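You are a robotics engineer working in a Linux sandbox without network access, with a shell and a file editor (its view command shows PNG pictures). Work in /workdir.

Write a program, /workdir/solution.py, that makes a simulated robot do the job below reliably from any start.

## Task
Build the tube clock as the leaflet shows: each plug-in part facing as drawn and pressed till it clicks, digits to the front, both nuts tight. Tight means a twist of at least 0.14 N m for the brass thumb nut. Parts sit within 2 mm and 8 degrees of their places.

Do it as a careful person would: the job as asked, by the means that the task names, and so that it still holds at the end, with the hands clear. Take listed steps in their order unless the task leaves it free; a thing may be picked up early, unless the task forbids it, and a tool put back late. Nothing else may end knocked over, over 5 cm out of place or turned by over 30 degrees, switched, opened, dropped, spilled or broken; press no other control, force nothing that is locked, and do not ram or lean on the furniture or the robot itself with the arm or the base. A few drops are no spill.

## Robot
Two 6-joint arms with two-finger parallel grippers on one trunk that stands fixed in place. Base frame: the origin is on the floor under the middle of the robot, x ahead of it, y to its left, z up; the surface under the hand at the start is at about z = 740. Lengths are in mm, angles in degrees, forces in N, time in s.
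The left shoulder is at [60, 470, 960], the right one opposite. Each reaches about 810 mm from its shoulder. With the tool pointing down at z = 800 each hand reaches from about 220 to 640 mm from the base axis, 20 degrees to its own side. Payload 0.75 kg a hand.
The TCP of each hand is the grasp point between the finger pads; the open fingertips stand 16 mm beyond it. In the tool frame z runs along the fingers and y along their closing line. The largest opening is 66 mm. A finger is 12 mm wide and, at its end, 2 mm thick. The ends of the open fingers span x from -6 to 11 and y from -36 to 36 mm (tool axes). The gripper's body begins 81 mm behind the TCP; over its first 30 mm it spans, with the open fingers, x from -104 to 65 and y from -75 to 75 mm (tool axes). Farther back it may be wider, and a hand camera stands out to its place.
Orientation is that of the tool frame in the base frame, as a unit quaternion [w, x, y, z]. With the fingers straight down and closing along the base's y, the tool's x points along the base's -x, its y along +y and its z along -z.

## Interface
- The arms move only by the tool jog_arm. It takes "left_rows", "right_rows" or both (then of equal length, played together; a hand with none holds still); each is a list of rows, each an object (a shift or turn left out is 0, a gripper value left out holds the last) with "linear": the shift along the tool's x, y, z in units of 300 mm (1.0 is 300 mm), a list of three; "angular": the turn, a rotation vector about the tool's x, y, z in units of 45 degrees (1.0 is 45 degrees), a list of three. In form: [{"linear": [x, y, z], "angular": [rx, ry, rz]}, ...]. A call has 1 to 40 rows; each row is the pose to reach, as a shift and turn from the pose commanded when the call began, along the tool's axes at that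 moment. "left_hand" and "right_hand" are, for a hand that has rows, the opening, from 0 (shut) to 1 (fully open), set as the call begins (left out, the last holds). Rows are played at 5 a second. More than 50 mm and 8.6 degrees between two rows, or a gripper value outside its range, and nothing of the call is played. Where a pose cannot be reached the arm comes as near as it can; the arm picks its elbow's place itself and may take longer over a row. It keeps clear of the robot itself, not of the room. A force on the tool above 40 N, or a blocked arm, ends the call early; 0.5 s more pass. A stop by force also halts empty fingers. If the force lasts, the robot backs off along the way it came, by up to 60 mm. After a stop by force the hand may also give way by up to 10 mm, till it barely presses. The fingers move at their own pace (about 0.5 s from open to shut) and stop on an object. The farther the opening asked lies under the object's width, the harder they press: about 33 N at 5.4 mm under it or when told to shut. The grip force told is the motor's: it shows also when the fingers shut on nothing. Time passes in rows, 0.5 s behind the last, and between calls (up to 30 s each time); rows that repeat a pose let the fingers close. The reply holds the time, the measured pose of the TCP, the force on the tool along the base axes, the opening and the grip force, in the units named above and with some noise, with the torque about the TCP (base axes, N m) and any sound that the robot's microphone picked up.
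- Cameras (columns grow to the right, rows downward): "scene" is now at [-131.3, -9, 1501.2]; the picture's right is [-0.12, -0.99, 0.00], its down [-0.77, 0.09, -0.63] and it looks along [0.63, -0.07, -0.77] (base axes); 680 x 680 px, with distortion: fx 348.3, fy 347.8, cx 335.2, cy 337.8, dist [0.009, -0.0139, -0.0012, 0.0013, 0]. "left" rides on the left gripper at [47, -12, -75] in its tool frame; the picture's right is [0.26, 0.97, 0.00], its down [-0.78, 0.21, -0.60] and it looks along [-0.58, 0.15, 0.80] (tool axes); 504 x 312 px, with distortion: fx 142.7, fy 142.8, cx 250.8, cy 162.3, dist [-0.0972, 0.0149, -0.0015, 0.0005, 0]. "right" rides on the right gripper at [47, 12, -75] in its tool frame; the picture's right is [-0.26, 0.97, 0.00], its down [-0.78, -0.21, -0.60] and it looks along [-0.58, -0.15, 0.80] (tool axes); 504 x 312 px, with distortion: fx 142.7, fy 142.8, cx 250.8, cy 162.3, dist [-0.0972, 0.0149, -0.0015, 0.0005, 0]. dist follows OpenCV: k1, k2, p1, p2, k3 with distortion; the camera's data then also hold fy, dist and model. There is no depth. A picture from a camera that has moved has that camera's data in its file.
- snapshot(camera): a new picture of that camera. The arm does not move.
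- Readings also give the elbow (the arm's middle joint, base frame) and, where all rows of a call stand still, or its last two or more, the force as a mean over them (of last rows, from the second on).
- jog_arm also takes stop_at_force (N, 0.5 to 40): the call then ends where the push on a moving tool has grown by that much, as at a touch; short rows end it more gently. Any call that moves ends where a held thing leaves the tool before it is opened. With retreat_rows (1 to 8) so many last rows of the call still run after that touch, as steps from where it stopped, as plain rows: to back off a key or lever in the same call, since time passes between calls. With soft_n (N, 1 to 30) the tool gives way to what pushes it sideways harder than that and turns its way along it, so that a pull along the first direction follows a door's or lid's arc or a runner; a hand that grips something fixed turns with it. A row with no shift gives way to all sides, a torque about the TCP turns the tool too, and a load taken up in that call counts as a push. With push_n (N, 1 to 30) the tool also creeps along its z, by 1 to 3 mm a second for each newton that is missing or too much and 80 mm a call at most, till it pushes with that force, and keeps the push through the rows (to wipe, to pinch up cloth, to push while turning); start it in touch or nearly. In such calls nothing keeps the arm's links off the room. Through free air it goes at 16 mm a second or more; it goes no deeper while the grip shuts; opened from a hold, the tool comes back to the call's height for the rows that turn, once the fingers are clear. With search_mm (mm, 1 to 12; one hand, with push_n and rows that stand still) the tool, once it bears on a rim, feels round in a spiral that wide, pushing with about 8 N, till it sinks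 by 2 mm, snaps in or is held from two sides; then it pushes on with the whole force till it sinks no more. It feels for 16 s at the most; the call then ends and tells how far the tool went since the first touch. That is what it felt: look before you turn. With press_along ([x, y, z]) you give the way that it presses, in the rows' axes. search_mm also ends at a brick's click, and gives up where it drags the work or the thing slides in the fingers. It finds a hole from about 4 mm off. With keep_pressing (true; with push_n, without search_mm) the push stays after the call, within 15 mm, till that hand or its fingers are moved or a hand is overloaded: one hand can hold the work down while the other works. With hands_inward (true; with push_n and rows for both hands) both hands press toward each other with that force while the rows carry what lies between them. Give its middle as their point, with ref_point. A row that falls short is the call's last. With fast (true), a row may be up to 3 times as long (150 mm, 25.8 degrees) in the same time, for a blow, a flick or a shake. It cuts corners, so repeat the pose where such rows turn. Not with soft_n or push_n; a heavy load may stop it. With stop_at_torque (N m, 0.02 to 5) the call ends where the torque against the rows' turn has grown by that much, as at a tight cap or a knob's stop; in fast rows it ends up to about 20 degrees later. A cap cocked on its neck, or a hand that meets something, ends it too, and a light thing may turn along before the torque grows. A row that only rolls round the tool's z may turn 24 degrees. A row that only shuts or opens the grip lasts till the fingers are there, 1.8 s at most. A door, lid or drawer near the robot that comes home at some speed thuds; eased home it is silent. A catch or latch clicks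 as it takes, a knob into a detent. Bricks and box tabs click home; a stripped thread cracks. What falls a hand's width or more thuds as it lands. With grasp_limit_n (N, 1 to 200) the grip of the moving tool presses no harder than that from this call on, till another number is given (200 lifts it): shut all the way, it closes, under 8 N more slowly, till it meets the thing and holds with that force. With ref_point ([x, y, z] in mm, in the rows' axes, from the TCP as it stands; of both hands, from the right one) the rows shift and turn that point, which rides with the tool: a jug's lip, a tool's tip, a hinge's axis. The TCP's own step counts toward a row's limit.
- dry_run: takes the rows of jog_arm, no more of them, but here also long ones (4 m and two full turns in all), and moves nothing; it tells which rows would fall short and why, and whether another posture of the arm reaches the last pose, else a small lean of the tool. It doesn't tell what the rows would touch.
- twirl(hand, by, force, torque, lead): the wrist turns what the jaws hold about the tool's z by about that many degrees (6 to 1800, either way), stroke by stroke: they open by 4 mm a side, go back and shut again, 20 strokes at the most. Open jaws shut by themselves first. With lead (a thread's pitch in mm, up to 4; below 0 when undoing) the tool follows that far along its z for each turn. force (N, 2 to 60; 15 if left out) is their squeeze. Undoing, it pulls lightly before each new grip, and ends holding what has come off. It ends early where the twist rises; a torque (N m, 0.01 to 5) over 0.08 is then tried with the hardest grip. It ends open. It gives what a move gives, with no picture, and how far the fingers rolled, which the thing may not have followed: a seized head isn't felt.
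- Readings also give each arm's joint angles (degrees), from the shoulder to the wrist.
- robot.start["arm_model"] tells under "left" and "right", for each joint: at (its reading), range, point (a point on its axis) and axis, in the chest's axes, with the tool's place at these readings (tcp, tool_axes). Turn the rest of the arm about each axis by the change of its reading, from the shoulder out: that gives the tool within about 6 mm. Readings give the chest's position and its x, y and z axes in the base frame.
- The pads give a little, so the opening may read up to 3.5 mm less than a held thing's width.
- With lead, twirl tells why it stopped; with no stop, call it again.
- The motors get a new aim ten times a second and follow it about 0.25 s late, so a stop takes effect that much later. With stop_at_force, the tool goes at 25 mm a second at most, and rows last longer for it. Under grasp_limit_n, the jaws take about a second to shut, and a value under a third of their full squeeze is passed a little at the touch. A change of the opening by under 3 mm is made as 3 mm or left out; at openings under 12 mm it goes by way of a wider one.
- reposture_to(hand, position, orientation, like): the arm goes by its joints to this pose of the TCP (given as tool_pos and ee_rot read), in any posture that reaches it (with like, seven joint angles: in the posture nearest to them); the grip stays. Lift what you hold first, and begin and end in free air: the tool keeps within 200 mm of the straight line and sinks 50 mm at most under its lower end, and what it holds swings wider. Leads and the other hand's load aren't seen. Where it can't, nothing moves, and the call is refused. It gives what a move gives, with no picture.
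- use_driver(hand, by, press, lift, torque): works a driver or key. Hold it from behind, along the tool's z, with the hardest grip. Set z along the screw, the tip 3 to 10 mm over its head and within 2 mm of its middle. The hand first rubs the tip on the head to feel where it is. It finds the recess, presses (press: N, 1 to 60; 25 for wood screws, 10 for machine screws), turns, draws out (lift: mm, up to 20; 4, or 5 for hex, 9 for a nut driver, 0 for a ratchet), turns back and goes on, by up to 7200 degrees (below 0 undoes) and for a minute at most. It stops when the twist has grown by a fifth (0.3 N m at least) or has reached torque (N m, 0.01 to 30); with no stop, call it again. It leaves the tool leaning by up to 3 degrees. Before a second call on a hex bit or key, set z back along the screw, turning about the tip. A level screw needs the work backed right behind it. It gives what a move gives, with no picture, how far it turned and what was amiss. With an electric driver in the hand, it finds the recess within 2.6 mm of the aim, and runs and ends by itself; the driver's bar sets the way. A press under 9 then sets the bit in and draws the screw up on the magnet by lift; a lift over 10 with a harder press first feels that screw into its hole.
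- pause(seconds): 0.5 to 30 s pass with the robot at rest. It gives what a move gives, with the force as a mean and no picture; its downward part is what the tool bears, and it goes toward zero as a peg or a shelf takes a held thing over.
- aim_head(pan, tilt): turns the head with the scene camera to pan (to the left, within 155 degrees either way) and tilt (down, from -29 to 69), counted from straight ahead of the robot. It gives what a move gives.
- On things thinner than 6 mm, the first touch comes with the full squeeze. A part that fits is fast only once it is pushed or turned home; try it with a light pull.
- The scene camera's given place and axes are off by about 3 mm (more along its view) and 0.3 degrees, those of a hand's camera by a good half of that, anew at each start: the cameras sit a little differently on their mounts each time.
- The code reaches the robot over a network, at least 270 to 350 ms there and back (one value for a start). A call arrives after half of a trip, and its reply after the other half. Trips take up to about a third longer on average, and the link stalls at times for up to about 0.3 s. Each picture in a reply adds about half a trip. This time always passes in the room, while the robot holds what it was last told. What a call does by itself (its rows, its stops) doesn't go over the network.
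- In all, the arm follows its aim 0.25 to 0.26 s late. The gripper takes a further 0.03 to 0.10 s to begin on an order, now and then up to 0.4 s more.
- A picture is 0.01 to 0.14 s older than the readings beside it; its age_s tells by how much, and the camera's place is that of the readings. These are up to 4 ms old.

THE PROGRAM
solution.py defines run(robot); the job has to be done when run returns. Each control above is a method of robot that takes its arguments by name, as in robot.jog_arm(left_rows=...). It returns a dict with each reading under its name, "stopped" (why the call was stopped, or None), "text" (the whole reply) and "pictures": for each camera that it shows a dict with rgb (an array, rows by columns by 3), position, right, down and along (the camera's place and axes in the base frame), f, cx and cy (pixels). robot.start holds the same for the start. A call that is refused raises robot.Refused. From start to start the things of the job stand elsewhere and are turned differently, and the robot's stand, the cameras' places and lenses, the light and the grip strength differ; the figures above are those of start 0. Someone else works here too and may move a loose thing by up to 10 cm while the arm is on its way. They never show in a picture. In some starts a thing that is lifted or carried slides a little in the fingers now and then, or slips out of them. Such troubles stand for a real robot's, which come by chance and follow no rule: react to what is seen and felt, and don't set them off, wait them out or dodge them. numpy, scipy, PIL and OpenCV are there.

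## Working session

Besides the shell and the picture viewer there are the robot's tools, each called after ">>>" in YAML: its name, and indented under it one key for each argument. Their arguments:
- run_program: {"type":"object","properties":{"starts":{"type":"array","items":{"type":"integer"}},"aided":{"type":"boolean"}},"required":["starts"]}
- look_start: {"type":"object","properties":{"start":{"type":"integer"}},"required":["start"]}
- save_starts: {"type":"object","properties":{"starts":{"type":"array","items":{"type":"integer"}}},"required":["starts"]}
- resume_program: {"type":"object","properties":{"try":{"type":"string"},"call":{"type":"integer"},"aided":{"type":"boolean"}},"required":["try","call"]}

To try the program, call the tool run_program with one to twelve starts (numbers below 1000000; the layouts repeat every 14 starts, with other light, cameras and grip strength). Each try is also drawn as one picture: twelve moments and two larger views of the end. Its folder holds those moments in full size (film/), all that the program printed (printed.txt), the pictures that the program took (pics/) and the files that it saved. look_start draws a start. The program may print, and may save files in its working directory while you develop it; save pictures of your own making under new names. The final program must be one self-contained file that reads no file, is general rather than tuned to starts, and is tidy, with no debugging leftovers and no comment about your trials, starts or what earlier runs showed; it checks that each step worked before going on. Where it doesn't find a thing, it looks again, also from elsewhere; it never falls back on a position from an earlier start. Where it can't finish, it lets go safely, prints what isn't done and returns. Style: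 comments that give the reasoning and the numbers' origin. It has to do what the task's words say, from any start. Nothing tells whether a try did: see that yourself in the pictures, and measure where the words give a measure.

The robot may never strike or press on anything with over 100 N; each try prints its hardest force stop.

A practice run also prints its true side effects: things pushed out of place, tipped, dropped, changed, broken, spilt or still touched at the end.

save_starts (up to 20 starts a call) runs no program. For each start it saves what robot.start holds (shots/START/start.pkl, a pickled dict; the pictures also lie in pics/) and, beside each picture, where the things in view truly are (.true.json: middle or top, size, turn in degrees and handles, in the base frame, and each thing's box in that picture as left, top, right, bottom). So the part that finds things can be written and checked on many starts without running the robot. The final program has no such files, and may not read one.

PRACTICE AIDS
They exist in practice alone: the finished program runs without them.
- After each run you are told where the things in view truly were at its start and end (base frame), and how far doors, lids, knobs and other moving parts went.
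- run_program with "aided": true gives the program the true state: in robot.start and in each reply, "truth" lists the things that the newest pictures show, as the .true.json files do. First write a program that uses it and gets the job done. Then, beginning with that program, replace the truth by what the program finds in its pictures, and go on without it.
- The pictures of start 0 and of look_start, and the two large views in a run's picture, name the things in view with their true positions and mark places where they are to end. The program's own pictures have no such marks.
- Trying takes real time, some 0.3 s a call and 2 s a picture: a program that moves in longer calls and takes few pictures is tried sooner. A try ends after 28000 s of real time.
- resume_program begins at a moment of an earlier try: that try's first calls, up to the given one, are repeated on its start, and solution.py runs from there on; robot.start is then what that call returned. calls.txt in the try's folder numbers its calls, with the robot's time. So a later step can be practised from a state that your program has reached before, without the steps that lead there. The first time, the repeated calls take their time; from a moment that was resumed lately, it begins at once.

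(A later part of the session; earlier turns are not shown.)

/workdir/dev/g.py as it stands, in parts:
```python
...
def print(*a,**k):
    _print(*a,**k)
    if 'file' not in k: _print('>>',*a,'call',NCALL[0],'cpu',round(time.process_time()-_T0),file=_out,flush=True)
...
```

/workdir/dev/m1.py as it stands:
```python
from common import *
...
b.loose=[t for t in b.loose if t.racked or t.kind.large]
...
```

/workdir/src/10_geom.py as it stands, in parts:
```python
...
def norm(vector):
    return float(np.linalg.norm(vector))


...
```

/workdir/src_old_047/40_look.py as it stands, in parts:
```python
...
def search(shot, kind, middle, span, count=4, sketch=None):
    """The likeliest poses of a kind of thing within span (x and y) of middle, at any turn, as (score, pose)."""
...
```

```bash
cd /workdir; cat src/40_look.py; cat dev/m1.py dev/m2.py dev/id2.py dev/common.py
```

```text
# ----------------------------------------------------------------------------
# Searching.  A fit needs a start within a few pixels; these find one, by sliding
# a drawing of the model over the picture.
# ----------------------------------------------------------------------------


def stencil(shot, solids, frame, soft):
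    """The model as this picture would show it under even light: its window, its cover and its colours."""
    seen = inv(shot.camera) @ frame
    left, top, right, bottom = window = shot.lens.window(carry(seen, corners_of(solids)), 5)
    if min(right - left, bottom - top) < 6:
        return window, np.zeros((1, 1), np.float32), None
    label, _, faces = draw(solids, seen, shot.lens, window)
    colours = np.vstack([np.zeros((1, 3), np.float32), nominal(faces)])[label].mean(0)
    return window, (label > 0).mean(0, dtype=np.float32), blur(colours, np.hypot(soft, shot.lens.blur))


def sums(image, window, reach, weights):
    """The sum of the picture times the weights, for each shift of the window by up to reach rows and columns."""
    rows, columns = np.broadcast_to(np.ceil(reach).astype(int), 2)
    left, top, right, bottom = np.add(window, (-columns, -rows, columns, rows))
    height, width = image.shape[:2]
    part = cv2.copyMakeBorder(image[max(top, 0):bottom, max(left, 0):right], max(-top, 0), max(bottom - height, 0),
                              max(-left, 0), max(right - width, 0), cv2.BORDER_CONSTANT)
    return cv2.matchTemplate(part, weights.astype(np.float32), cv2.TM_CCORR)


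def best_shift(shot, frame, window, body, scores):
    """The best score, and the pose moved on its own level to where that was."""
    row, column = np.subtract(np.unravel_index(scores.argmax(), scores.shape), np.floor_divide(scores.shape, 2))
    rows, columns = np.nonzero(body)
    middle = np.array([window[0] + columns.mean(), window[1] + rows.mean()])
    before, after = shot.on_level([middle, middle + (column, row)], frame[2, 3] + 8)
    return float(scores.max()), shifted(frame, after - before)


def slide(shot, solids, frame, reach, soft=1.0):
    """Finds a thing by the pattern within its outline, up to reach pixels from frame."""
    window, body, colours = stencil(shot, solids, frame, soft)
    if body.sum() < 8:
        return 0.0, frame
    drawn = colours + (1 - blur(body, np.hypot(soft, shot.lens.blur)))[..., None] * shot.usual_colour(window)
    drawn = (drawn - Match.spread(drawn, body, 4 + soft)) * body[..., None]
    image, energy = shot.detail(soft)
    # The score is the correlation; the 20 is about the grain's variance, and keeps blank places from scoring.
    scale = np.sqrt((sums(energy, window, reach, body) + 20 * body.sum()) * (drawn ** 2).sum() + 1e-6)
    return best_shift(shot, frame, window, body, sums(image, window, reach, drawn) / scale)


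def spot(shot, solids, frame, reach, soft=0.6):
    """Finds a small thing by how it stands out from the table, up to reach pixels from frame.

    The score is the share of the contrast there that the model explains in its own colours.
    """
    window, body, colours = stencil(shot, solids, frame, soft)
    if body.sum() < 4:
        return 0.0, frame
    body = blur(body, np.hypot(soft, shot.lens.blur))
    near = np.minimum(8 * blur(body, 2.0), 1)
    free, ground, contrast, products = shot.contrast(np.sqrt(body.sum()), soft)

    def total(image, weights):
        return sums(image, window, reach, weights)

    # With the picture as ground * (1 - body) + gain * colours, all terms of the squared error are sums.
    energy = total(products[0], near)
    bare = energy + 2 * total(products[1], body) + total(products[2], body ** 2)
    overlap = total(contrast, colours) + total(ground, colours * body[..., None])
    own = total(free, (colours ** 2).sum(-1)) + 1e-3
    light = total(ground, np.dstack([near / 3] * 3)) / (total(free, near) + 1e-3) / TABLE_GREY
    # The model may be up to 40 % brighter or darker than the table round it suggests.
    gain = np.clip(overlap / own, 0.7 * light, 1.4 * light)
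    error = bare - 2 * gain * overlap + gain ** 2 * own
    return best_shift(shot, frame, window, body > 0.1, (energy - error) / (energy + 40 * near.sum()))


def from_above(shot, middle, span, grain):
    """A part of the table as a camera in the same place would show it looking straight down, grain mm to the pixel."""
    eye, corner = shot.camera[:3, 3], middle[:2] + span
    size = np.ceil(2 * np.asarray(span) / grain).astype(int)
    lens = Lens({"rgb": np.empty(size), "f": (eye[2] - TABLE) / grain,
                 "cx": (corner[1] - eye[1]) / grain, "cy": (corner[0] - eye[0]) / grain})
    camera = pose(eye, np.array([-Y, -X, -Z]).T)
    at = shot.pixels(carry(camera, np.dstack([lens.flat, np.ones(size)]))).astype(np.float32)
    hidden = cv2.remap(shot.hidden.astype(np.uint8), at, None, cv2.INTER_NEAREST, borderValue=1) > 0
    return Shot(cv2.remap(blur(shot.image, 0.7), at, None, cv2.INTER_LINEAR), lens, camera, hidden)


def standing_out(shot, middle):
    """By how many grey levels each spot of a small part's size differs from the table round it."""
    size = 18 * shot.lens.focus[0] / norm(middle - shot.camera[:3, 3])
    return blur(np.linalg.norm(shot.contrast(size, 0.6)[2], axis=-1), size / 4)


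def specks(shot, middle, span, fixtures=None):
    """Places on the table within span of middle where something small stands out, the plainest first.

    The parts stand out by 45 grey levels or more, and the table's grain by under 25.  fixtures is a picture of what
    stood out before and is no part.
    """
    strength = standing_out(shot, middle)
    rows, columns = np.nonzero((strength == cv2.dilate(strength, np.ones((5, 5)))) & (strength > 26))
    places, strength = shot.on_level(np.c_[columns, rows], TABLE + 6), strength[rows, columns]
    good = (carry(inv(shot.camera), places)[:, 2] > 0) & (np.abs(places - middle)[:, :2] < span).all(1)
    if fixtures is not None:
        good &= map_coordinates(fixtures.image, fixtures.pixels(places).T[::-1], order=1) < 0.6 * strength
    return places[good][np.argsort(-strength[good])] - Z * 6


def distinct(found, kind, count):
    """The best few of a list of (score, pose) that are not the same find twice."""
    best = []
    for score, frame in sorted(found, key=first_of, reverse=True):
        if len(best) < count and all(apart(frame, other) > max(14, kind.size[-2])
                                     or (kind.large and frame[:2, 0] @ other[:2, 0] < 0) for _, other in best):
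            best.append((score, frame))
    return best


def search_large(shot, kind, sketch, middle, span):
    """The likeliest poses of a large thing within span (x and y) of middle, at any turn, as (score, pose)."""
    # The head camera has about 3.5 mm to the pixel on the table; 120 mm more hold half of the longest thing.
    above, found = from_above(shot, middle, np.add(span, 120), 3.5), []
    # Tall things lean away from the camera, so the model is drawn anew for each 320 mm of the table's width.
    strips = int(span[1] / 160) + 1
    for y in middle[1] + span[1] * ((2 * np.arange(strips) + 1) / strips - 1):
        reach = np.array([span[0], span[1] / strips]) / 3.5
        found += [slide(above, sketch, level(middle[0], y, TABLE + kind.rest, yaw), reach) for yaw in kind.turns]
    return distinct(found, kind, 3)


def search_small(shot, kind, places):
    """The likeliest poses of a small thing within 10 mm of these places, at any turn, as (score, pose)."""
    found = []
    for place in places:
        reach = 10 * shot.lens.focus[0] / norm(place - shot.camera[:3, 3])
        found += [spot(shot, kind.solids, level(*place, yaw), reach) for yaw in kind.turns]
    return distinct(found, kind, 6)


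def merit(match, solids):
    """How well a small thing fits: the mean of its scores with free colours and with its own.

    It is 0 where the thing is mostly hidden, or far too bright or too dark for the light.
    """
    plain = Match(match.shot, solids, match.frame, 1.2, stiff=1e5)
    if min(match.shown, plain.shown) < 0.3:
        return 0.0
    light = match.shot.usual_colour((0, 0, None, match.shot.lens.height * 2 // 3)).mean() / TABLE_GREY
    own = (plain.shares[..., 1:] @ nominal(plain.faces)).mean(-1).sum() / plain.body.sum()
    # Sheen adds up to 70 grey levels, also to what is black.
    return (match.score + plain.score) / 2 if 0.3 < plain.gain / light < 1.6 + 70 / own else 0.0


def recognise(shot, kind, frame, span, turns, known=True):
    """The best (merit, pose) of a small thing seen from near by, within span of frame and about at one of these turns.

    Near-square parts fit fairly well a quarter turn round, so each quarter is tried in full.  Sheen can make a dark
    part stand out less than the hand's shadow does, so a known pose is also tried as it is and by its pattern.
    """
    scale, quarters = shot.lens.focus[0] / norm(frame[:3, 3] - shot.camera[:3, 3]), {}
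    for yaw in turns:
        found = spot(shot, kind.solids, frame @ level(0, 0, 0, yaw), span * scale)
        quarters.setdefault(round(yaw / 90) % 4, []).append(found)
    starts = [max(quarter, key=first_of)[1] for quarter in quarters.values()]
    if known:
        patterns = [slide(shot, kind.solids, frame @ level(0, 0, 0, 90 * quarter), 8 * scale) for quarter in quarters]
        starts += [frame] + [found for _, found in sorted(patterns, key=first_of)[-2:]]
    doubt = (4, 4, *ON_TABLE, 0.01 if kind.round else 10)
    matches = [fit(shot, kind.solids, start, doubt, (2, 1, 0)) for start in starts]
    return max(((merit(match, kind.solids), upright(match.frame, frame[2, 3])) for match in matches), key=first_of)


def tube_likeness(shot, feet, ways):
    """How much a picture shows of tubes that begin at feet and point along ways, from 0 to 1.

    Glass fits no model from all sides.  But a tube's foot is half as bright as all that is round it, and its glass
    differs by a third from what lies to both sides.  Each is sampled 3 mm within and 3 mm beyond its outline.
    """
    aside = np.cross(ways, feet - shot.camera[:3, 3])
    aside /= np.linalg.norm(aside, axis=1, keepdims=True)
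    along, across = np.meshgrid([-5, 4, 9, 15, 24, 32, 40, 48], [-12, -6.5, 6.5, 12], indexing="ij")
    near_side = feet + 6 * np.cross(ways, aside)
    at = shot.pixels(near_side + np.multiply.outer(along, ways) + np.multiply.outer(across, aside))
    picture = np.where(shot.hidden[..., None], np.nan, np.log(blur(shot.image, 0.7) + 20))
    colours = np.stack([map_coordinates(picture[..., k], at.T[::-1], order=1, cval=np.nan).T for k in range(3)])
    inside, step = colours[:, :, 1:3].mean((0, 2)), colours[:, :, ::3] - colours[:, :, 1:3]
    foot = inside[1:4].mean(0)
    darker = np.array([step[:, 1:4].mean((0, 1)).min(0), inside[0] - foot, inside[4:].mean(0) - foot]) / np.log(2)
    glass = np.linalg.norm(step[:, 4:], axis=0).min(1) / 0.3
    # What is hidden counts as much as clutter does.
    return (0.3, 0.1, 0.2, 0.1, 0.1, 0.1, 0.1) @ np.nan_to_num(np.clip(np.vstack([darker, glass]), -1, 1), nan=0.3)


def find_tube(shots, places, ways):
    """The score, middle and direction of the tube on which the pictures agree best.

    Its foot is sought on the darkest of the places; the middle of a foot is 9.5 mm up, standing or lying.
    """
    finds = []
    for shot in shots:
        light = np.where(shot.hidden, 255, blur(shot.image.mean(2), 1))
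        darkest = np.argsort(map_coordinates(light, shot.pixels(places + 9.5 * Z).T[::-1], order=1, cval=255))[:500]
        axes = np.tile(ways, (len(darkest), 1))
        feet = np.repeat(places[darkest], len(ways), 0) + 9.5 * (Z - axes)
        scores = tube_likeness(shot, feet, axes)
        finds.append(np.c_[scores, feet + 33.5 * axes, axes][np.argsort(-scores)[:600]])
    # Two views of one tube are within 8 mm and 20 degrees of each other.
    offers = np.vstack(finds)
    alike = (cdist(offers[:, 1:4], offers[:, 1:4]) < 8) & (offers[:, 4:] @ offers[:, 4:].T > 0.94)
    backing = np.where(alike, offers[:, 0], 0.3).reshape(len(offers), len(shots), -1).max(2).mean(1)
    near = offers[alike[np.argmax(backing + 0.1 * offers[:, 0])]]
    mean = np.average(near, 0, np.maximum(near[:, 0] - near[:, 0].max() + 0.12, 0))
    return backing.max(), mean[1:4], mean[4:]


def same_place(before, after, inside):
    """Whether the pattern that a picture has in the inside pixels lies within a pixel of there in a later one."""
    rows, columns = np.nonzero(inside)
    if len(rows) < 10:
        return False
    left, top, right, bottom = window = columns.min(), rows.min(), columns.max() + 1, rows.max() + 1
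    first, second = (blur(np.log(image + 25), 0.6) - blur(np.log(image + 25), 2.6) for image in (before, after))
    weights = inside[top:bottom, left:right]
    pattern = (first[top:bottom, left:right] - first[inside].mean(0)) * weights[..., None]
    scale = np.sqrt(sums((second ** 2).sum(-1), window, 3, weights) * (pattern ** 2).sum() + 1e-6)
    scores = cv2.resize(sums(second, window, 3, pattern) / scale, None, fx=9, fy=9, interpolation=cv2.INTER_CUBIC)
    shift = np.subtract(np.unravel_index(scores.argmax(), scores.shape), np.floor_divide(scores.shape, 2)) / 9
    return scores.max() > 0.3 and norm(shift) < 0.9


def stripe_angle(shot, frame):
    """How far round a mounted tube's foot its stripe lies from the front of frame; None where no stripe stands out.

    The foot shows from 5 mm up, where its ring ends, to where the plate's edge hides it, 15.4 mm before its axis.
    """
    eye, plate = (inv(frame) @ shot.camera)[:3, 3], PLATE_SEAT - SEATED
    angles = wrap(heading_of(eye) + 90) / 2 + np.arange(-50, 50.1, 0.5)
    x, y = 8.9 * np.sin(np.radians(angles)), -8.9 * np.cos(np.radians(angles))
    top = plate + (eye[2] - plate) * (y + 15.4) / (eye[1] + 15.4)
    bands = [np.c_[x, y, (top + 5) / 2 + up] for up in (-0.5, 0, 0.5, 1)]
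    at = shot.pixels(carry(frame, bands)).transpose(2, 0, 1)[::-1]
    if map_coordinates(shot.hidden, at, order=0).any():
        return None
    # The plate's gold has little blue in it.  The stripe is 17 degrees wide, so each place is compared with those
    # 18 degrees to either side.
    row = blur(map_coordinates(shot.image[..., 2], at).mean(0)[None], 6)[0]
    rise = row[36:-36] - (row[:-72] + row[72:]) / 2
    plain = rise[rise.argmax()] > 6 and row[36 + rise.argmax()] > max(row[rise.argmax()], row[72 + rise.argmax()]) + 3
    return float(angles[36 + rise.argmax()]) if plain else None
from common import *
import resource
run='066_start53'
S=load(run); rss('loaded')
job=state(run,states(run)[0]); b=job.bench; rss('state')
d=S[0]; p=d['picture']
shot=Shot(d['rgb'],b.lens,campose(p))
hands=np.zeros(shot.hidden.shape,np.uint8)
for arm in job.arms: cv2.fillPoly(hands,[cv2.convexHull(shot.pixels(carry(arm.tool,hand_points(WIDEST))).astype(np.int32))],1)
shot=shot.without(grow(hands,6))
b.loose=[t for t in b.loose if t.racked or t.kind.large]
sh=b.bare(shot)
pl=specks(sh,SMALL_BENCH,SMALL_SPAN)[:45]
for n in ('chip','buzzer','sleeve'):
    print(n,[(round(s,2),f[:2,3].round()) for s,f in search_small(sh,KINDS[n],pl)])
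rss('search')
b.base=None; b.find_base(shot); rss('base')
im=sh.image.copy(); im[sh.hidden]*=(1,.5,1)
sheet([up(im[300:470,150:620],3)],1,'/workdir/v/b.png',['0'])
from common import *
import multiprocessing as mp
def one(run):
    out=[]
    try: S=shots(run)
    except Exception as e: return out
    import re
    for l in open(glob.glob(f'/workdir/runs/{run}*')[0]+'/out.txt'):
        m=re.match(r'\s+loose #(\d+) (chip|red module|blue module) ([\d.]+) moved.* err \[(\S+) (\S+) (\S+)\] (\S+)',l)
        if not m or int(m[1])>=len(S): continue
        d=S[int(m[1])]; name=m[2]; k=KINDS[name]; T=true(d,name)
        if not T or d['side']=='scene': continue
        t=T[0]; fr=level(t['centre'][0]+float(m[4]),t['centre'][1]+float(m[5]),740+float(m[6]),t['yaw']+float(m[7]))
        if abs(t['foot_top_z'][0]-740)>3: continue
        sh=shot_of(d); r=[]
        for y in (0,180):
            mm=fit(sh,k.solids,fr@level(0,0,0,y),(4,4,*ON_TABLE,10),(2,1,0)); r.append(merit(mm,k.solids))
            if y==0: shown=mm.shown
        out.append((name,abs(float(m[4]))+abs(float(m[5]))>30,round(r[0],2),round(r[0]-r[1],2),round(shown,2),run,int(m[1]),float(m[7])))
    return out
if __name__=='__main__':
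    runs=[os.path.basename(f) for f in sorted(glob.glob('/workdir/runs/05[057]_*')+glob.glob('/workdir/runs/06[3-6]_*'))]
    with mp.Pool(2) as p: R=sum(p.map(one,runs,1),[])
    for n in ('chip','red module','blue module'):
        V=[r for r in R if r[0]==n and not r[1]]
        print(n,len(V),'merit',np.percentile([v[2] for v in V],[0,5,50]),'margin',np.percentile([v[3] for v in V],[0,5,25,50]))
        print(' low',[v[2:] for v in sorted(V,key=lambda v:v[3])[:6]])
        print(' false',[r[2:7] for r in R if r[0]==n and r[1]])
from common import *
import multiprocessing as mp, types
D,TR=pickle.load(open('id.pkl','rb'))
D=[d for d in D if 'start' in d['tag']]
def one(d):
    L=Lens(dict(d['pic'],rgb=d['image'])); L.blur=.6
    sh=Shot(d['image'],L,d['camera'],d['hidden'])
    b=Bench.__new__(Bench); b.link=types.SimpleNamespace(arms=[types.SimpleNamespace(shoulder=np.array([60,s*470,960.])) for s in (1,-1)])
    b.base=b.rack=b.rest=b.fixtures=None; b.loose=[];b.mounted=[];b.failures=[];b.lost={}
    b.boxes=lambda: d['boxes']+[(t.frame,t.kind.size) for t in b.loose]
    def bare(s):
        for t in b.loose: s=s.without(s.cover(t.kind.solids,t.frame,2))
        return s
    b.bare=bare
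    b.find_small(sh,SMALL_BENCH,SMALL_SPAN)
    bad=[(t.kind.name,t.frame[:2,3].round().tolist()) for t in b.loose if not any(n==t.kind.name and norm(p-t.frame[:2,3])<24 for n,p in TR[d['k']])]
    return d['tag'],len(b.loose),bad
if __name__=='__main__':
    with mp.Pool(2) as p:
        for r in p.map(one,D):
            if r[1]!=8 or r[2]: print(r)
    print(len(D))
import sys; sys.path.insert(0,'/workdir/dev')
from view import *
import glob,json,os
from scipy.spatial.transform import Rotation
for _f in sorted(glob.glob('/workdir/src/[0-9]*.py')): exec(compile(open(_f).read(),_f,'exec'))
np.set_printoptions(suppress=True,precision=2,linewidth=200)
def q2R(q): return Rotation.from_quat([q[1],q[2],q[3],q[0]]).as_matrix()
def campose(p):
    u,_,v=np.linalg.svd(np.stack([p['right'],p['down'],p['along']],1)); return pose(p['position'],u@v)
def start(i): return pickle.load(open(f'/workdir/shots/{i}/start.pkl','rb'))
_S3=start(3); LENS={s:Lens(_S3['pictures'][s]) for s in ('left','right')}
def shot_of(d,lens=None):
    lens=lens or LENS[d['side']]
    return Shot(d['rgb'],lens,d['camera'],finger_mask(lens,d['mount'],d['opening']))
def crop(sh,p,r,size=240):
    c=sh.pixels(np.array(p,float)); k=size/(2*r*143/norm(np.array(p)-sh.camera[:3,3]))
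    return cv2.warpAffine(sh.image,np.array([[k,0,size/2-k*c[0]],[0,k,size/2-k*c[1]]]),(size,size),flags=cv2.INTER_CUBIC)

def lenses(run):
    d=glob.glob(f'/workdir/runs/{run}*')[0]; L=pickle.load(open(d+'/lenses.pkl','rb')); out={}
    for k,v in L.items():
        if 'rgb' in v: out[k]=Lens(v)
        else: out[k]=Lens.__new__(Lens); out[k].__dict__.update(v)
    return out
def shots(run):
    S=load(run); L=lenses(run)
    for d in S:
        if d['side']!='scene':
            L[d['side']].blur=d['blur']; d['lens']=L[d['side']]
    return S
def shot_of(d,lens=None):
    lens=lens or d.get('lens') or LENS[d['side']]
    return Shot(d['rgb'],lens,d['camera'],finger_mask(lens,d['mount'],d['opening']))

def state(run,call):
    d=glob.glob(f'/workdir/runs/{run}*')[0]; L=lenses(run); G=globals()
    class U(pickle.Unpickler):
        def find_class(self,m,n): return G[n] if m=='sol' else super().find_class(m,n)
        def persistent_load(self,i):
            if i[0]=='kind': return LIES[i[1]][i[2]] if len(i)>2 and i[2] else KINDS[i[1]]
            if i[0]=='robot': return None
            L[i[1]].blur=i[2]; return L[i[1]]
    return U(open(f'{d}/state{call}.pkl','rb')).load()
def states(run): return sorted(int(f.split('state')[-1][:-4]) for f in glob.glob(f'/workdir/runs/{run}*/state*.pkl'))
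NAMES={'base':'clock base','plate':'gold cover plate','rack':'tube rack','chip':'controller chip','red module':'red power module','blue module':'blue timer module','buzzer':'round buzzer','sleeve':'black sleeve','nut':'brass thumb nut','tube':'digit tube'}
def true(d,name): return [t for t in d['truth'] or [] if t['name']==NAMES[name]]
def trio(m,k=3): return [up(m.image,k),up(m.drawn,k),up(128+3*m.error,k)]
```

```bash
cd /workdir; export OMP_NUM_THREADS=1; grep -n "def cover" -A14 src/20_vision.py; cd dev; time python id2.py; time python m1.py
```

```text
192:    def cover(self, solids, frame, margin=2):
193-        """The pixels that solids at this pose would fill."""
194-        seen = inv(self.camera) @ frame
195-        left, top, right, bottom = window = self.lens.window(carry(seen, corners_of(solids)), 2)
196-        mask = np.zeros_like(self.hidden)
197-        mask[top:bottom, left:right] = draw(solids, seen, self.lens, window)[0].any(0)
198-        return grow(mask, margin)
199-
200-    def without(self, mask):
201-        return Shot(self.image, self.lens, self.camera, self.hidden | mask)
202-
203-    def usual_colour(self, window):
204-        left, top, right, bottom = window
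205-        return np.median(self.image[top:bottom:2, left:right:2].reshape(-1, 3), 0)
206-
30
loaded 151 MB now; peak 151
state 217 MB now; peak 263
chip [(0.79, array([ 541., -524.])), (0.78, array([ 292., -165.])), (0.75, array([ 654., -154.])), (0.67, array([ 557., -530.])), (0.63, array([770., 163.])), (0.6, array([ 536., -283.]))]
buzzer [(0.64, array([ 650., -154.])), (0.59, array([ 532., -283.])), (0.59, array([ 466., -269.])), (0.57, array([ 553., -525.])), (0.56, array([ 566., -277.])), (0.53, array([ 297., -158.]))]
sleeve [(0.92, array([ 645., -153.])), (0.83, array([ 528., -282.])), (0.61, array([ 549., -524.])), (0.56, array([764., 170.])), (0.53, array([ 459., -268.])), (0.48, array([772.,  52.]))]
search 237 MB now; peak 263
base 239 MB now; peak 263
real	3m18.142s
user	6m6.810s
sys	0m2.453s

real	0m12.579s
user	0m12.128s
sys	0m0.353s
```

```bash
cd /workdir; grep -n "buzzer" runs/066_start55/out.txt | head -60; cat dev/g.py | head -150
```

```text
84:== buzzer call 295
85:  plan buzzer [491.7 108.4] 0.0 left lean 15 roll 0 w 12 to [319.4 -91.5] leeway 21.12 11.07
86:   loose #50 buzzer 0.97 moved [2.4 -0.8 -0.0] err [4.1 -0.4 -0.0]
87:   loose #51 buzzer 0.97 moved [-0.0 0.0 -0.0] err [4.1 -0.4 -0.0]
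90:  took buzzer open 10.4 grip 33.2 call 315
134:>> Trouble: the buzzer does not go into its place. call 459 cpu 108
138:== buzzer call 472
139:  plan buzzer [492.0 148.4] 0.08 left lean 5 roll -0 w 12 to [356.4 -24.7] leeway 19.62 13.32
140:   loose #63 buzzer 0.98 moved [1.5 -3.3 0.0] err [4.5 0.1 0.0]
141:   loose #64 buzzer 0.96 moved [-0.1 -0.2 -0.0] err [4.4 -0.1 0.0]
144:  took buzzer open 10.4 grip 32.3 call 485
154:>> buzzer: in place call 518 cpu 131

# ---- dev harness
import time, pickle, os, sys, types, atexit, traceback, glob, copyreg
np.set_printoptions(suppress=True,precision=1,linewidth=200)
_out=open('out.txt','w'); _T0=time.process_time()
def _f(x):
    if isinstance(x,(float,np.floating)): return round(float(x),2)
    if isinstance(x,np.ndarray): return '['+' '.join(f'{v:.1f}' for v in x.ravel())+']'
    return x
def say(*a): print(*map(_f,a),file=_out,flush=True)
GRIPF={}; SHOTS=[]; MOVES=[]; TRUTH={}; NCALL=[0]; JOB=[None]
NAMES={'base':'clock base','plate':'gold cover plate','rack':'tube rack','chip':'controller chip','red module':'red power module','blue module':'blue timer module','buzzer':'round buzzer','sleeve':'black sleeve','nut':'brass thumb nut','tube':'digit tube'}
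_call=Link.call
def _logged(self,name,**kw):
    r=_call(self,name,**kw); NCALL[0]+=1
    if r.get('truth'): TRUTH['last']=r['truth']['things'] if isinstance(r['truth'],dict) else r['truth']
    GRIPF.update({s:r[s+'_grip_force'] for s in ('left','right') if s+'_grip_force' in r})
    if r.get('heard'): say('   HEARD',r['heard'],NCALL[0])
    extra=[l for l in r['text'].split('\n') if l.split(':')[0] not in r and 'joints allow' not in l and l.strip()]
    if name!='snapshot' and (extra or r['stopped'] or 'push_n' in kw): say('   call',NCALL[0],str(r['stopped'])[:64],str(extra)[:200] if extra else '',*[r[k] for k in r if 'since the first' in k])
    if name=='snapshot' and kw['camera']=='scene': SHOTS.append(dict(tag='scene',side='scene',picture={k:v for k,v in r['pictures']['scene'].items() if k!='rgb'},call=NCALL[0],truth=TRUTH.get('last')))
    return r
Link.call=_logged
_look=Arm.look
def _look2(self):
    s=_look(self)
    SHOTS.append(dict(tag=sys._getframe(1).f_code.co_name,side=self.side,camera=s.camera,joints=self.joints.copy(),opening=self.opening,mount=self.mount.copy(),blur=self.lens.blur,call=NCALL[0],truth=TRUTH.get('last'),held=self.held and (self.held.kind.name,self.hold.copy()),base=JOB[0].bench.base))
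    return s
Arm.look=_look2
_learn=Arm.learn
def _learn2(self,short,way,travel):
    MOVES.append((self.side,NCALL[0],self.joints.copy(),short.copy(),way.copy(),travel,self.sag.copy(),self.slack.copy(),self.opening,self.held and self.held.kind.name)); _learn(self,short,way,travel)
Arm.learn=_learn2
LAST={}
_fit=fit
def fit(*a,**k):
    m=_fit(*a,**k); LAST['m']=m; ALLM.append(m); del ALLM[:-6]; return m
ALLM=[]; SPOTS=[]
_spot=spot
def spot(*a,**k):
    r=_spot(*a,**k); SPOTS.append(r[0]); return r
def vs(name,F):
    if name not in KINDS or (name in LIES and 0):
        c=[t for t in TRUTH.get('last') or [] if t['name']==NAMES[name.split(' ',1)[1]]]
        if not c: return ''
        t=min(c,key=lambda t:norm(F[:2,3]-t['centre'][:2])); return f"err {_f(F[:2,3]-t['centre'][:2])} tilt {t.get('tilt')} z {t['foot_top_z']}"
    c=[t for t in TRUTH.get('last') or [] if t['name']==NAMES[name]]
    if not c: return ''
    h=KINDS[name].size[-1] if name!='base' else 49; mid=carry(F,(0,0,h/2)); t=min(c,key=lambda t:norm(mid-t['centre']))
    d=mid-t['centre']; d[2]=mid[2]-sum(t['foot_top_z'])/2
    return f"err {_f(d)}"+('' if KINDS[name].round else f" {wrap(yaw_of(F)-t['yaw'],180 if name=='rack' else 360):.1f}")+(f" tilt {t['tilt']}" if t.get('tilt') else '')
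def hook(cls,name,after=None,before=None):
    f=getattr(cls,name)
    def g(*a,**k):
        c=before(*a,**k) if before else None
        r=f(*a,**k)
        if after: after(r,c,*a,**k)
        return r
    setattr(cls,name,g)
def n_(): return f"#{len(SHOTS)-1}"
hook(Looking,'see_base',lambda r,c,j,arm,shot: (VERB or LAST['m'].score<.6 or norm(gap(j.bench.base,c)[:3])>2.5) and say('   base',n_(),LAST['m'].score,LAST['m'].shown,'moved',gap(j.bench.base,c)[[0,1,2,5]],vs('base',j.bench.base)),lambda j,arm,shot:j.bench.base)
def _ms(): return ' '.join('%.2f'%m.score for m in ALLM[-4:])
hook(Looking,'see_loose',lambda r,c,j,arm,t,s: say('   loose',n_(),t.kind.name,MER[-1] if MER else _ms(),'moved',gap(t.frame,c)[[0,1,5]],vs(t.kind.name,t.frame)),lambda j,arm,t,s:(ALLM.clear(),MER.clear(),t.frame)[2])
hook(Looking,'see_held',lambda r,c,j,arm,shot: say('   held',n_(),LAST['m'].score if arm.hold is not c else 'same',*(['moved',gap(arm.hold,c)] if arm.hold is not c else []),vs(arm.held.kind.name,arm.tool@arm.hold)),lambda j,arm,shot:arm.hold)
hook(Looking,'survey',lambda r,c,j: say('survey',n_(),'base',vs('base',j.bench.base),'|'.join(t.kind.name[:4]+' '+_vv(t) for t in j.bench.loose if not t.racked),'rack',j.bench.rack is not None and vs('rack',j.bench.rack)))
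def _vv(t):
    s=vs(t.kind.name,t.frame); return s.replace('err ','') if s else str(_f(t.frame[:2,3]))
hook(Looking,'hunt',lambda r,c,j,name: say('hunt found',n_(),[_vv(t) for t in j.bench.of_kind(name)]),lambda j,name:say('== hunt',name,NCALL[0]))
hook(Handling,'take',lambda r,c,j,t,*a,**k: r and say('  took',t.kind.name,'open',r[0].opening,'grip',GRIPF[r[0].side],'call',NCALL[0]))
hook(Looking,'face_tube',lambda r,c,j,t: say('  face',n_(),len(SHOTS)-c,'views',LAST['m'].score,vs('tube',t.frame)),lambda j,t:len(SHOTS))
hook(Arm,'press',lambda r,c,arm,F,*a,**k: say('   press',-F[2],'F',arm.force,'moved',gap(arm.tool,c)[:3],arm.held and 'z %.1f'%((inv(JOB[0].bench.base)@arm.tool@arm.hold)[2,3])),lambda arm,*a,**k:arm.tool)
hook(Looking,'see_rack',lambda r,c,j,arm,shot: (VERB or LAST['m'].score<.62) and say('   rack',n_(),LAST['m'].score,LAST['m'].shown,vs('rack',j.bench.rack),'z',j.bench.rack[2,3]-740))
hook(Looking,'learn_arm',lambda r,c,j,arm,v: say('learn',arm.side,len(arm.views),'blur',arm.lens.blur,'mount',arm.mount[:3,3]-arm.told_mount[:3,3],'off',arm.offsets,'stand',arm.stand,vs('base',j.bench.base)))
hook(Looking,'see_mounted',lambda r,c,j,arm,t: say('  mounted',n_(),t.kind.name,LAST['m'].score,gap(r,t.frame),'true',vs(t.kind.name,j.bench.base@t.frame)))
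hook(Handling,'land',lambda r,c,j,arm,m,d: say('  land',np.array(m.aside),NCALL[0]-c,'calls depth',r,'at',m.feet(arm,arm.tool)[:,:2]),lambda *a:NCALL[0])
hook(Handling,'lower',lambda r,c,j,arm,m,d: say('  lower',d,'depth',m.depth(arm),'F',arm.force))
hook(Handling,'feel_table',lambda r,c,j,arm,t,g: say('   table',arm.side,t.frame[2,3]-c[2,3],vs(t.kind.name,t.frame)),lambda j,arm,t,g:t.frame)
hook(Looking,'see_gripped',lambda r,c,j,arm: say('   gripped',n_(),LAST['m'].score,'moved',gap(arm.hold,c)[[0,1,2,5]],'tip',carry(inv(arm.hold),PAD)[:,2].min(),vs(arm.held.kind.name,arm.tool@arm.hold)),lambda j,arm:arm.hold)
def nuts_(): return [(t['foot_top_z'][0],t['yaw']) for t in TRUTH.get('last') or [] if 'nut' in t['name']]
hook(Job,'run_down',lambda r,c,j,*a: say('  down',NCALL[0]-c,'calls',nuts_()),lambda *a:NCALL[0])
hook(Looking,'see_facing',lambda r,c,j,t: say('  facing',n_(),len(SHOTS)-c,'views',r,'true',vs('tube',j.bench.base@t.frame)),lambda j,t:len(SHOTS))
hook(Looking,'examine',lambda r,c,j,t: say('  examined',n_(),t.kind.name,t.frame[:2,3],vs(t.kind.name,t.frame)))
_rc=recognise; MER=[]
def recognise(shot,kind,*a,**k):
    r=_rc(shot,kind,*a,**k); MER.append('%.2f'%r[0])
    if sys._getframe(1).f_code.co_name in ('examine','<listcomp>') and a[1]==6: EXM.setdefault(kind,[]).append(r[0])
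    return r
EXM={}
_ex=Looking.examine
def _ex2(self,t):
    EXM.clear()
    try: return _ex(self,t)
    finally: say('  lies',n_(),' | '.join(k.name[:3]+' '+' '.join('%.2f'%v for v in V) for k,V in EXM.items()))
Looking.examine=_ex2
hook(Job,'align_tube',None,lambda j,t:(say('== align call',NCALL[0]),save(j)))
hook(Job,'tighten',lambda r,c,j,*a: say('  nuts',nuts_()))
def _rec(job):
    say('== recover call',NCALL[0],'last shot',n_(),'last scores',_ms()); say(*[l.strip()[19:] for l in EXC[-1].split('\n') if 'File' in l and not l.endswith('in g')][-5:]); save(job)
hook(Handling,'clear_hands',None,_rec)
EXC=['']
def _ti(self,*a): Exception.__init__(self,*a); EXC.append(''.join(traceback.format_stack()[:-1]))
Trouble.__init__=_ti
hook(Job,'prepare',None,lambda j:save(j))
_plan=plan
def plan(arms,thing,*a,**k):
    r=_plan(arms,thing,*a,**k)
    say('  plan',thing.kind.name,thing.frame[:2,3],yaw_of(thing.frame),*(['none'] if r is None else [r[0].side,'lean %.0f roll %.0f'%tuple(-np.degrees(np.arcsin(r[1].tool[2,:2]))),'w',r[1].width,'to',r[2][:2,3],'leeway',r[0].leeway(thing.frame@r[1].tool),r[0].leeway(r[2]@r[1].tool)])); return r
_print=print
def print(*a,**k):
    _print(*a,**k)
    if 'file' not in k: _print('>>',*a,'call',NCALL[0],'cpu',round(time.process_time()-_T0),file=_out,flush=True)
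VERB=False
def dump(): pickle.dump(SHOTS,open('log.pkl','wb')); pickle.dump(MOVES,open('moves.pkl','wb'))
class _P(pickle.Pickler):
    def persistent_id(self,o):
        if isinstance(o,Kind): return ('kind',o.part,LIES[o.part].index(o) if o.fallen else 0)
        if isinstance(o,Lens): return ('lens',[k for k,v in self.lenses.items() if v is o][0],o.blur)
        if o is self.robot: return ('robot',)
def save(job):
    dump()
    with open(f'state{NCALL[0]}.pkl','wb') as f:
        p=_P(f); p.robot=job.link.robot; p.lenses={a.side:a.lens for a in job.arms}|{'scene':job.bench.lens}; p.dump(job)
    if not os.path.exists('lenses.pkl'): pickle.dump({k:dict(rgb=np.zeros((v.height,v.width),bool),f=v.focus[0],fy=v.focus[1],cx=v.middle[0],cy=v.middle[1],dist=v.dist) for k,v in p.lenses.items()},open('lenses.pkl','wb'))
def restore(robot,run,call):
    d=glob.glob(f'/workdir/runs/{run}*/state{call}.pkl')[0]; L=pickle.load(open(os.path.dirname(d)+'/lenses.pkl','rb'))
    class U(pickle.Unpickler):
        def persistent_load(self,i):
            if i[0]=='kind': return LIES[i[1]][i[2]] if len(i)>2 and i[2] else KINDS[i[1]]
            if i[0]=='robot': return robot
            if not isinstance(L[i[1]],Lens): L[i[1]]=Lens(L[i[1]])
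            L[i[1]].blur=i[2]; return L[i[1]]
    NCALL[0]=call; return U(open(d,'rb')).load()
hook(Job,'mount',None,lambda j,name:(say('==',name,'call',NCALL[0]),save(j)))
hook(Job,'tighten',None,lambda j,*a:(say('== tighten call',NCALL[0]),save(j)))
hook(Job,'place_base',None,lambda j,*a:(say('== place_base call',NCALL[0]),save(j)))
_m=types.ModuleType('sol'); sys.modules['sol']=_m
for _k,_v in list(globals().items()):
    if isinstance(_v,type) and _v.__module__==__name__: _v.__module__='sol'; setattr(_m,_k,_v)
def run(robot):
    job=JOB[0]=restore(robot,*RESUME) if RESUME else Job(robot)
    try: main(job)
    except Exception: say(*[l for l in traceback.format_exc().split('\n') if 'File' in l and not l.endswith('in g')][-5:],traceback.format_exc().split('\n')[-2]); _print('FAILED')
    finally: dump()
RESUME=None
def main(job): finish(job)
hook(Looking,'examine_tube',lambda r,c,j,t: say('  examined tube',n_(),t.kind.name,t.frame[:3,3],yaw_of(t.frame),t.racked,vs(t.kind.name,t.frame)))
_ft=find_tube
def find_tube(*a):
    r=_ft(*a); say('   find_tube',n_(),len(a[0]),r[0],r[1],r[2]); return r
Thing.perched=False; Thing.seen=False; Thing.doubted=False; Thing.fumbles=0; Bench.stale=False
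```

```bash
cd /workdir; sed -n 84,136p runs/066_start55/out.txt | cut -c1-200; grep -h "held #" runs/066_*/out.txt runs/05[057]_*/out.txt | grep moved | wc -l
```

```text
== buzzer call 295
  plan buzzer [491.7 108.4] 0.0 left lean 15 roll 0 w 12 to [319.4 -91.5] leeway 21.12 11.07
   loose #50 buzzer 0.97 moved [2.4 -0.8 -0.0] err [4.1 -0.4 -0.0]
   loose #51 buzzer 0.97 moved [-0.0 0.0 -0.0] err [4.1 -0.4 -0.0]
   table left -0.07 err [4.2 -0.4 -0.1]
   gripped #52 0.92 moved [0.1 -0.2 -0.0 -0.0] tip 4.82 err [4.3 -0.1 -0.6]
  took buzzer open 10.4 grip 33.2 call 315
   held #53 0.69 moved [-0.9 -0.3 -4.7 0.0 -0.6 -0.0] err [3.1 3.5 5.0]
   held #54 same err [3.2 4.1 4.9]
  land [0.0 0.0] 2 calls depth -4.12 at [1.9 -0.3]
  land [0.0 0.0] 5 calls depth -1.81 at [1.2 -0.9]
   press 4.0 F [-1.0 3.4 6.2] moved [-0.2 0.2 -0.0] z 22.8
  land [0.0 0.0] 2 calls depth -1.74 at [1.7 -1.6]
   press 4.0 F [-2.4 4.6 5.2] moved [-0.2 0.2 0.0] z 22.7
   held #55 0.78 moved [-0.4 0.2 -1.5 -0.1 -1.7 -0.0] err [4.0 2.0 3.7]
  land [0.6 0.0] 5 calls depth -3.6 at [1.7 -0.7]
   press 4.0 F [-1.5 6.6 3.5] moved [-0.1 0.1 -0.0] z 24.6
  land [-0.6 0.0] 4 calls depth -1.53 at [0.4 -0.9]
   press 4.0 F [-2.5 5.7 5.0] moved [0.0 0.6 0.1] z 22.7
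   held #56 same err [4.1 2.3 4.0] tilt 2
  land [0.0 0.6] 2 calls depth -1.31 at [0.7 -0.4]
   press 4.0 F [-3.2 5.5 5.3] moved [-0.2 0.2 0.0] z 22.3
  land [0.0 -0.6] 6 calls depth -1.2 at [1.1 -0.0]
   press 4.0 F [2.0 -5.6 6.0] moved [-0.1 0.1 -0.1] z 22.1
   held #57 0.69 moved [0.8 0.3 -0.4 -0.1 -0.0 0.0] err [4.5 2.9 4.1] tilt 2
   base #57 0.85 0.91 moved [0.9 -2.3 -0.4 0.3] err [4.6 0.6 0.1] -0.5
  land [0.0 0.0] 6 calls depth -4.0 at [1.8 -1.9]
   press 4.0 F [-0.8 -0.7 3.4] moved [0.1 0.0 -0.0] z 25.0
  land [1.1 0.0] 1 calls depth -4.01 at [1.1 -0.8]
   press 4.0 F [-2.1 4.1 4.2] moved [-0.4 1.3 -0.0] z 25.0
   held #58 0.77 moved [-0.2 0.2 -1.9 -0.0 -1.8 -0.0] err [4.4 3.5 6.1] tilt 1
  land [-1.1 0.0] 3 calls depth -5.44 at [2.8 -2.0]
   press 4.0 F [2.7 -3.7 8.8] moved [-0.2 0.2 -0.0] z 26.4
  land [0.6 0.6] 1 calls depth -5.49 at [1.3 -0.8]
   press 4.0 F [-3.2 6.9 3.4] moved [-0.2 -0.0 0.1] z 26.6
   held #59 0.8 moved [0.3 0.1 -0.4 -0.1 -1.3 -0.0] err [4.3 4.3 6.5] tilt 3
  land [-0.6 -0.6] 15 calls depth -6.23 at [1.8 -0.9]
   press 4.0 F [-0.8 4.0 7.6] moved [-0.0 -0.0 -0.0] z 27.2
  land [0.6 -0.6] 14 calls depth -5.82 at [2.6 -1.3]
   press 4.0 F [-3.3 6.6 14.8] moved [-0.0 -0.1 0.0] z 26.8
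   held #60 same err [4.0 3.3 6.6] tilt 4
  land [-0.6 0.6] 15 calls depth -5.95 at [1.6 -2.4]
   press 4.0 F [-1.0 2.7 17.0] moved [-0.1 0.1 -0.0] z 26.9
  land [0.0 1.1] 15 calls depth -5.8 at [1.0 -1.8]
   press 4.0 F [1.5 -4.7 24.2] moved [0.1 -0.0 0.0] z 26.8
   held #61 0.73 moved [-0.0 0.0 0.8 -0.1 0.1 0.0] err [4.7 3.7 5.2] tilt 3
  land [0.0 -1.1] 15 calls depth -4.86 at [1.8 -0.0]
   press 4.0 F [0.1 -3.6 24.6] moved [0.1 0.0 -0.0] z 25.8
  land [0.0 0.0] 2 calls depth -3.08 at [1.1 -0.9]
   press 4.0 F [1.7 -4.6 25.4] moved [-0.0 -0.1 -0.4] z 23.7
>> Trouble: the buzzer does not go into its place. call 459 cpu 108
== recover call 459 last shot #61 last scores 0.86 0.88 0.73 0.88
 line 2877, in build  line 2749, in mount  line 2687, in plug_in  line 2652, in set_module  line 2410, in pecks
150
```

```bash
cd /workdir; grep -H "held #" runs/066_*/out.txt runs/05[057]_*/out.txt | grep moved | python3 -c "
import sys,re
for l in sys.stdin:
    m=re.search(r'moved \[(.*?)\]',l); v=list(map(float,m[1].split()))
    if v[2]<-1.3: print(l.strip()[5:160])
"; cd dev; cat show.py; python show.py 066_start55 2 2 52 53
```

```text
066_start55/out.txt:   held #53 0.69 moved [-0.9 -0.3 -4.7 0.0 -0.6 -0.0] err [3.1 3.5 5.0]
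066_start55/out.txt:   held #55 0.78 moved [-0.4 0.2 -1.5 -0.1 -1.7 -0.0] err [4.0 2.0 3.7]
066_start55/out.txt:   held #58 0.77 moved [-0.2 0.2 -1.9 -0.0 -1.8 -0.0] err [4.4 3.5 6.1] tilt 1
055_start40/out.txt:   held #74 0.89 moved [0.9 0.1 -1.4 -0.0 -0.0 -0.0] err [-2.5 -1.8 -1.0] -0.5
from common import *
# usage: show.py run cols scale idx...   (crop round the fingertips; scale<=1.5 shows whole pictures)
S=load(sys.argv[1]); cols=int(sys.argv[2]); k=float(sys.argv[3]); idx=[int(i) for i in sys.argv[4:]] or [i for i in range(len(S)) if S[i]['side']!='scene']
ims=[]
for i in idx:
    d=S[i]
    if d['side']=='scene' or k<=1.5: ims.append(up(d['rgb'],k)); continue
    c=LENS[d['side']].pixels(carry(inv(d['mount']),np.array([4.,0,18])))
    w,h=170,130; x0,y0=int(c[0]-w/2),int(c[1]-h*.55)
    ims.append(up(d['rgb'][y0:y0+h,x0:x0+w],k))
sheet(ims,cols,'/workdir/v/a.png',[f"{i} {S[i]['tag']}" for i in idx])
```

```bash
cd /workdir/dev; export OMP_NUM_THREADS=1; python show.py 066_start55 2 4 52 53
```

```text
(no output)
```

View /workdir/v/a.png

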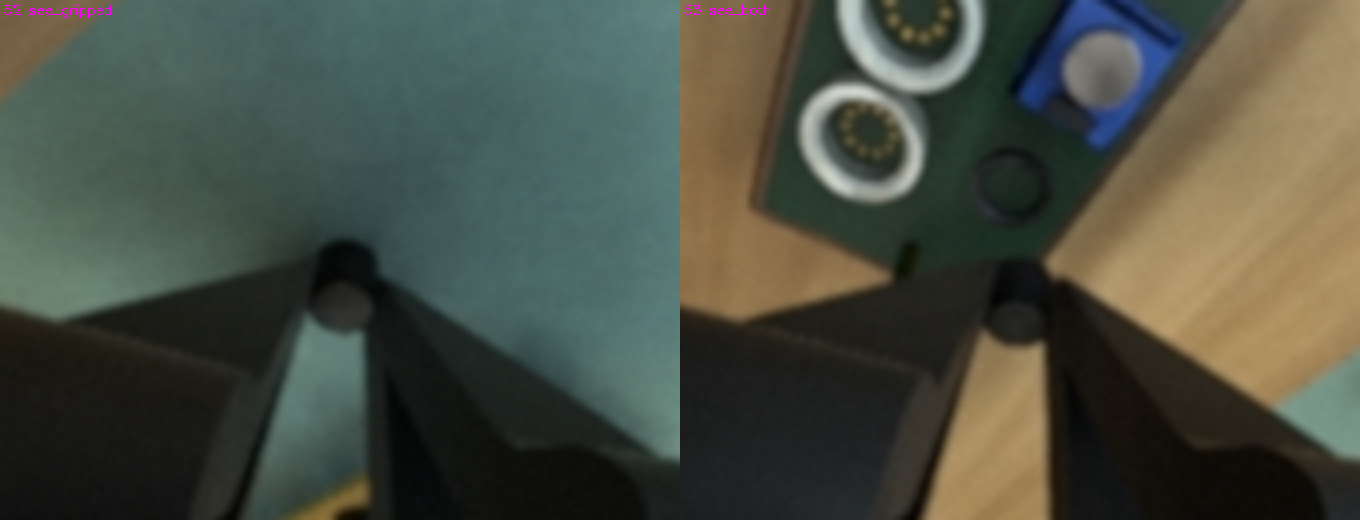

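```bash
cd /workdir; cat > dev/m3.py <<'E'
from common import *
import re
# true pose of held parts in the hand camera's view cannot be had directly; compare against the base's error in the same picture
for f in sorted(glob.glob('/workdir/runs/05[057]_*/out.txt')+glob.glob('/workdir/runs/06[3-6]_*/out.txt')):
    name=None; g=None
    for l in open(f):
        if l.startswith('=='): name=l.split(' call')[0][3:]
        if l.startswith('  plan'): lean=re.search(r'lean (\S+)',l); lean=lean and lean[1]
        m=re.match(r'\s+gripped.*err \[(.*?)\]',l)
        if m: g=m[1]
        m=re.match(r'\s+held #(\d+) (\S+) moved \[(.*?)\] (.*)',l)
        if m:
            v=np.array(list(map(float,m[3].split())))
            if norm(v[:3])>1.8 or abs(v[4])>4: print(f.split('/')[-2],name,'lean',lean,'#'+m[1],m[2],v,'| gripped',g,'|',m[4])
E
cd dev; python m3.py
```

```text
055_start32 nut lean -0 #74 0.93 [ 0.2 -0.1  2.5  0.1 -0.5 -0. ] | gripped 1.6 3.6 -1.0 | err [0.4 2.2 0.2] tilt 2
055_start32 tube lean -0 #142 0.7 [ 0.8 -0.3  2.4  0.2  0.7 -0.1] | gripped -3.3 3.3 -1.2 | err [-0.7 3.3 0.9] 0.4
055_start34 tube lean -0 #123 0.79 [ 7.5 -0.6 -0.2  0.4  9.  -0.1] | gripped -0.7 -1.1 -0.9 | err [-0.9 0.9 -1.5] 0.7 tilt 1
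055_start35 buzzer lean -0 #48 0.85 [-0.1  0.3  1.8 -0.  -0.4 -0. ] | gripped -3.4 -2.3 -0.9 | err [-2.7 -1.5 -1.0]
055_start35 plate lean -0 #72 0.9 [-0.5 -0.   2.2 -2.4 -0.  -0.9] | gripped -2.7 -1.1 2.3 | err [-2.6 -0.6 -1.0] 0.3 tilt 3
055_start35 nut lean 25 #93 0.94 [ 3.2  0.1  7.8 -0.  -4.9  0. ] | gripped -2.7 -2.9 -0.8 | err [-1.8 -1.1 -0.1] tilt 1
055_start35 tube lean -0 #126 0.63 [ 0.  -0.2  2.4  0.1 -0.  -0. ] | gripped -2.8 -0.5 1.4 | err [-3.6 -0.4 1.0] 0.6
055_start35 tube lean -0 #136 0.69 [ 7.1 -1.1  0.4  0.6  8.  -0.3] | gripped -2.8 -0.3 0.6 | err [-4.2 1.3 0.4] -1.0 tilt 1
055_start37 nut lean -0 #103 0.93 [ 0.1  0.   2.3 -0.  -0.2  0. ] | gripped -1.0 3.8 -0.0 | err [-1.4 2.6 0.7] tilt 1
055_start38 chip lean 5 #31 0.88 [-0.   0.   2.1 -0.   0.2  0. ] | gripped 2.5 5.0 1.8 | err [0.9 4.7 -0.3] 0.2
057_start35 plate lean -0 #78 0.79 [  0.7  -0.   -1.2  -1.1 -12.2   0.3] | gripped -1.8 -1.0 -0.6 | err [-3.3 -0.7 -0.2] 0.3 tilt 13
057_start41 nut lean 10 #92 0.97 [ 0.1  0.1  1.9 -0.  -0.5 -0. ] | gripped 5.2 -0.5 -0.4 | err [5.9 -1.3 -0.2] tilt 1
057_start43 nut lean 25 #108 0.94 [ 2.9 -0.   7.   0.  -5.1  0. ] | gripped 0.4 1.4 0.8 | err [-0.8 1.7 -0.0] tilt 1
066_start48 plate lean -0 #70 0.83 [-0.5 -0.8  2.5 -3.5  1.4 -1.1] | gripped 0.5 2.6 2.5 | err [3.2 0.2 -0.4] -0.7 tilt 4
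066_start49 plate lean -0 #73 0.86 [-1.1  0.3  2.4 -3.6 -0.6 -1.6] | gripped -5.4 -1.9 3.1 | err [-4.6 -1.4 0.1] 0.3 tilt 4
066_start49 nut lean 25 #96 0.96 [ 0.5 -0.3  5.5  0.  -0.3  0. ] | gripped -5.8 -3.2 1.2 | err [-4.3 -1.0 -0.3]
066_start55 buzzer lean 15 #53 0.69 [-0.9 -0.3 -4.7  0.  -0.6 -0. ] | gripped 4.3 -0.1 -0.6 | err [3.1 3.5 5.0]
066_start55 buzzer lean 15 #58 0.77 [-0.2  0.2 -1.9 -0.  -1.8 -0. ] | gripped 4.3 -0.1 -0.6 | err [4.4 3.5 6.1] tilt 1
066_start55 tube lean -15 #174 0.83 [ 2.  -0.9  2.2  0.5  2.   0.1] | gripped 6.1 -1.6 -0.7 | err [4.0 -0.2 -1.8] 4.4 tilt 1
066_start58 plate lean 19 #66 0.84 [-1.6 -1.   1.5  1.2 -1.9 -0.2] | gripped -2.6 1.9 1.1 | err [-0.1 2.2 -0.9] 0.3 tilt 2
066_start58 tube lean 10 #155 0.65 [ 1.1  0.3  1.9 -0.2  1.  -0. ] | gripped 0.0 1.0 -0.4 | err [1.0 1.5 0.1] -0.7 tilt 1
```

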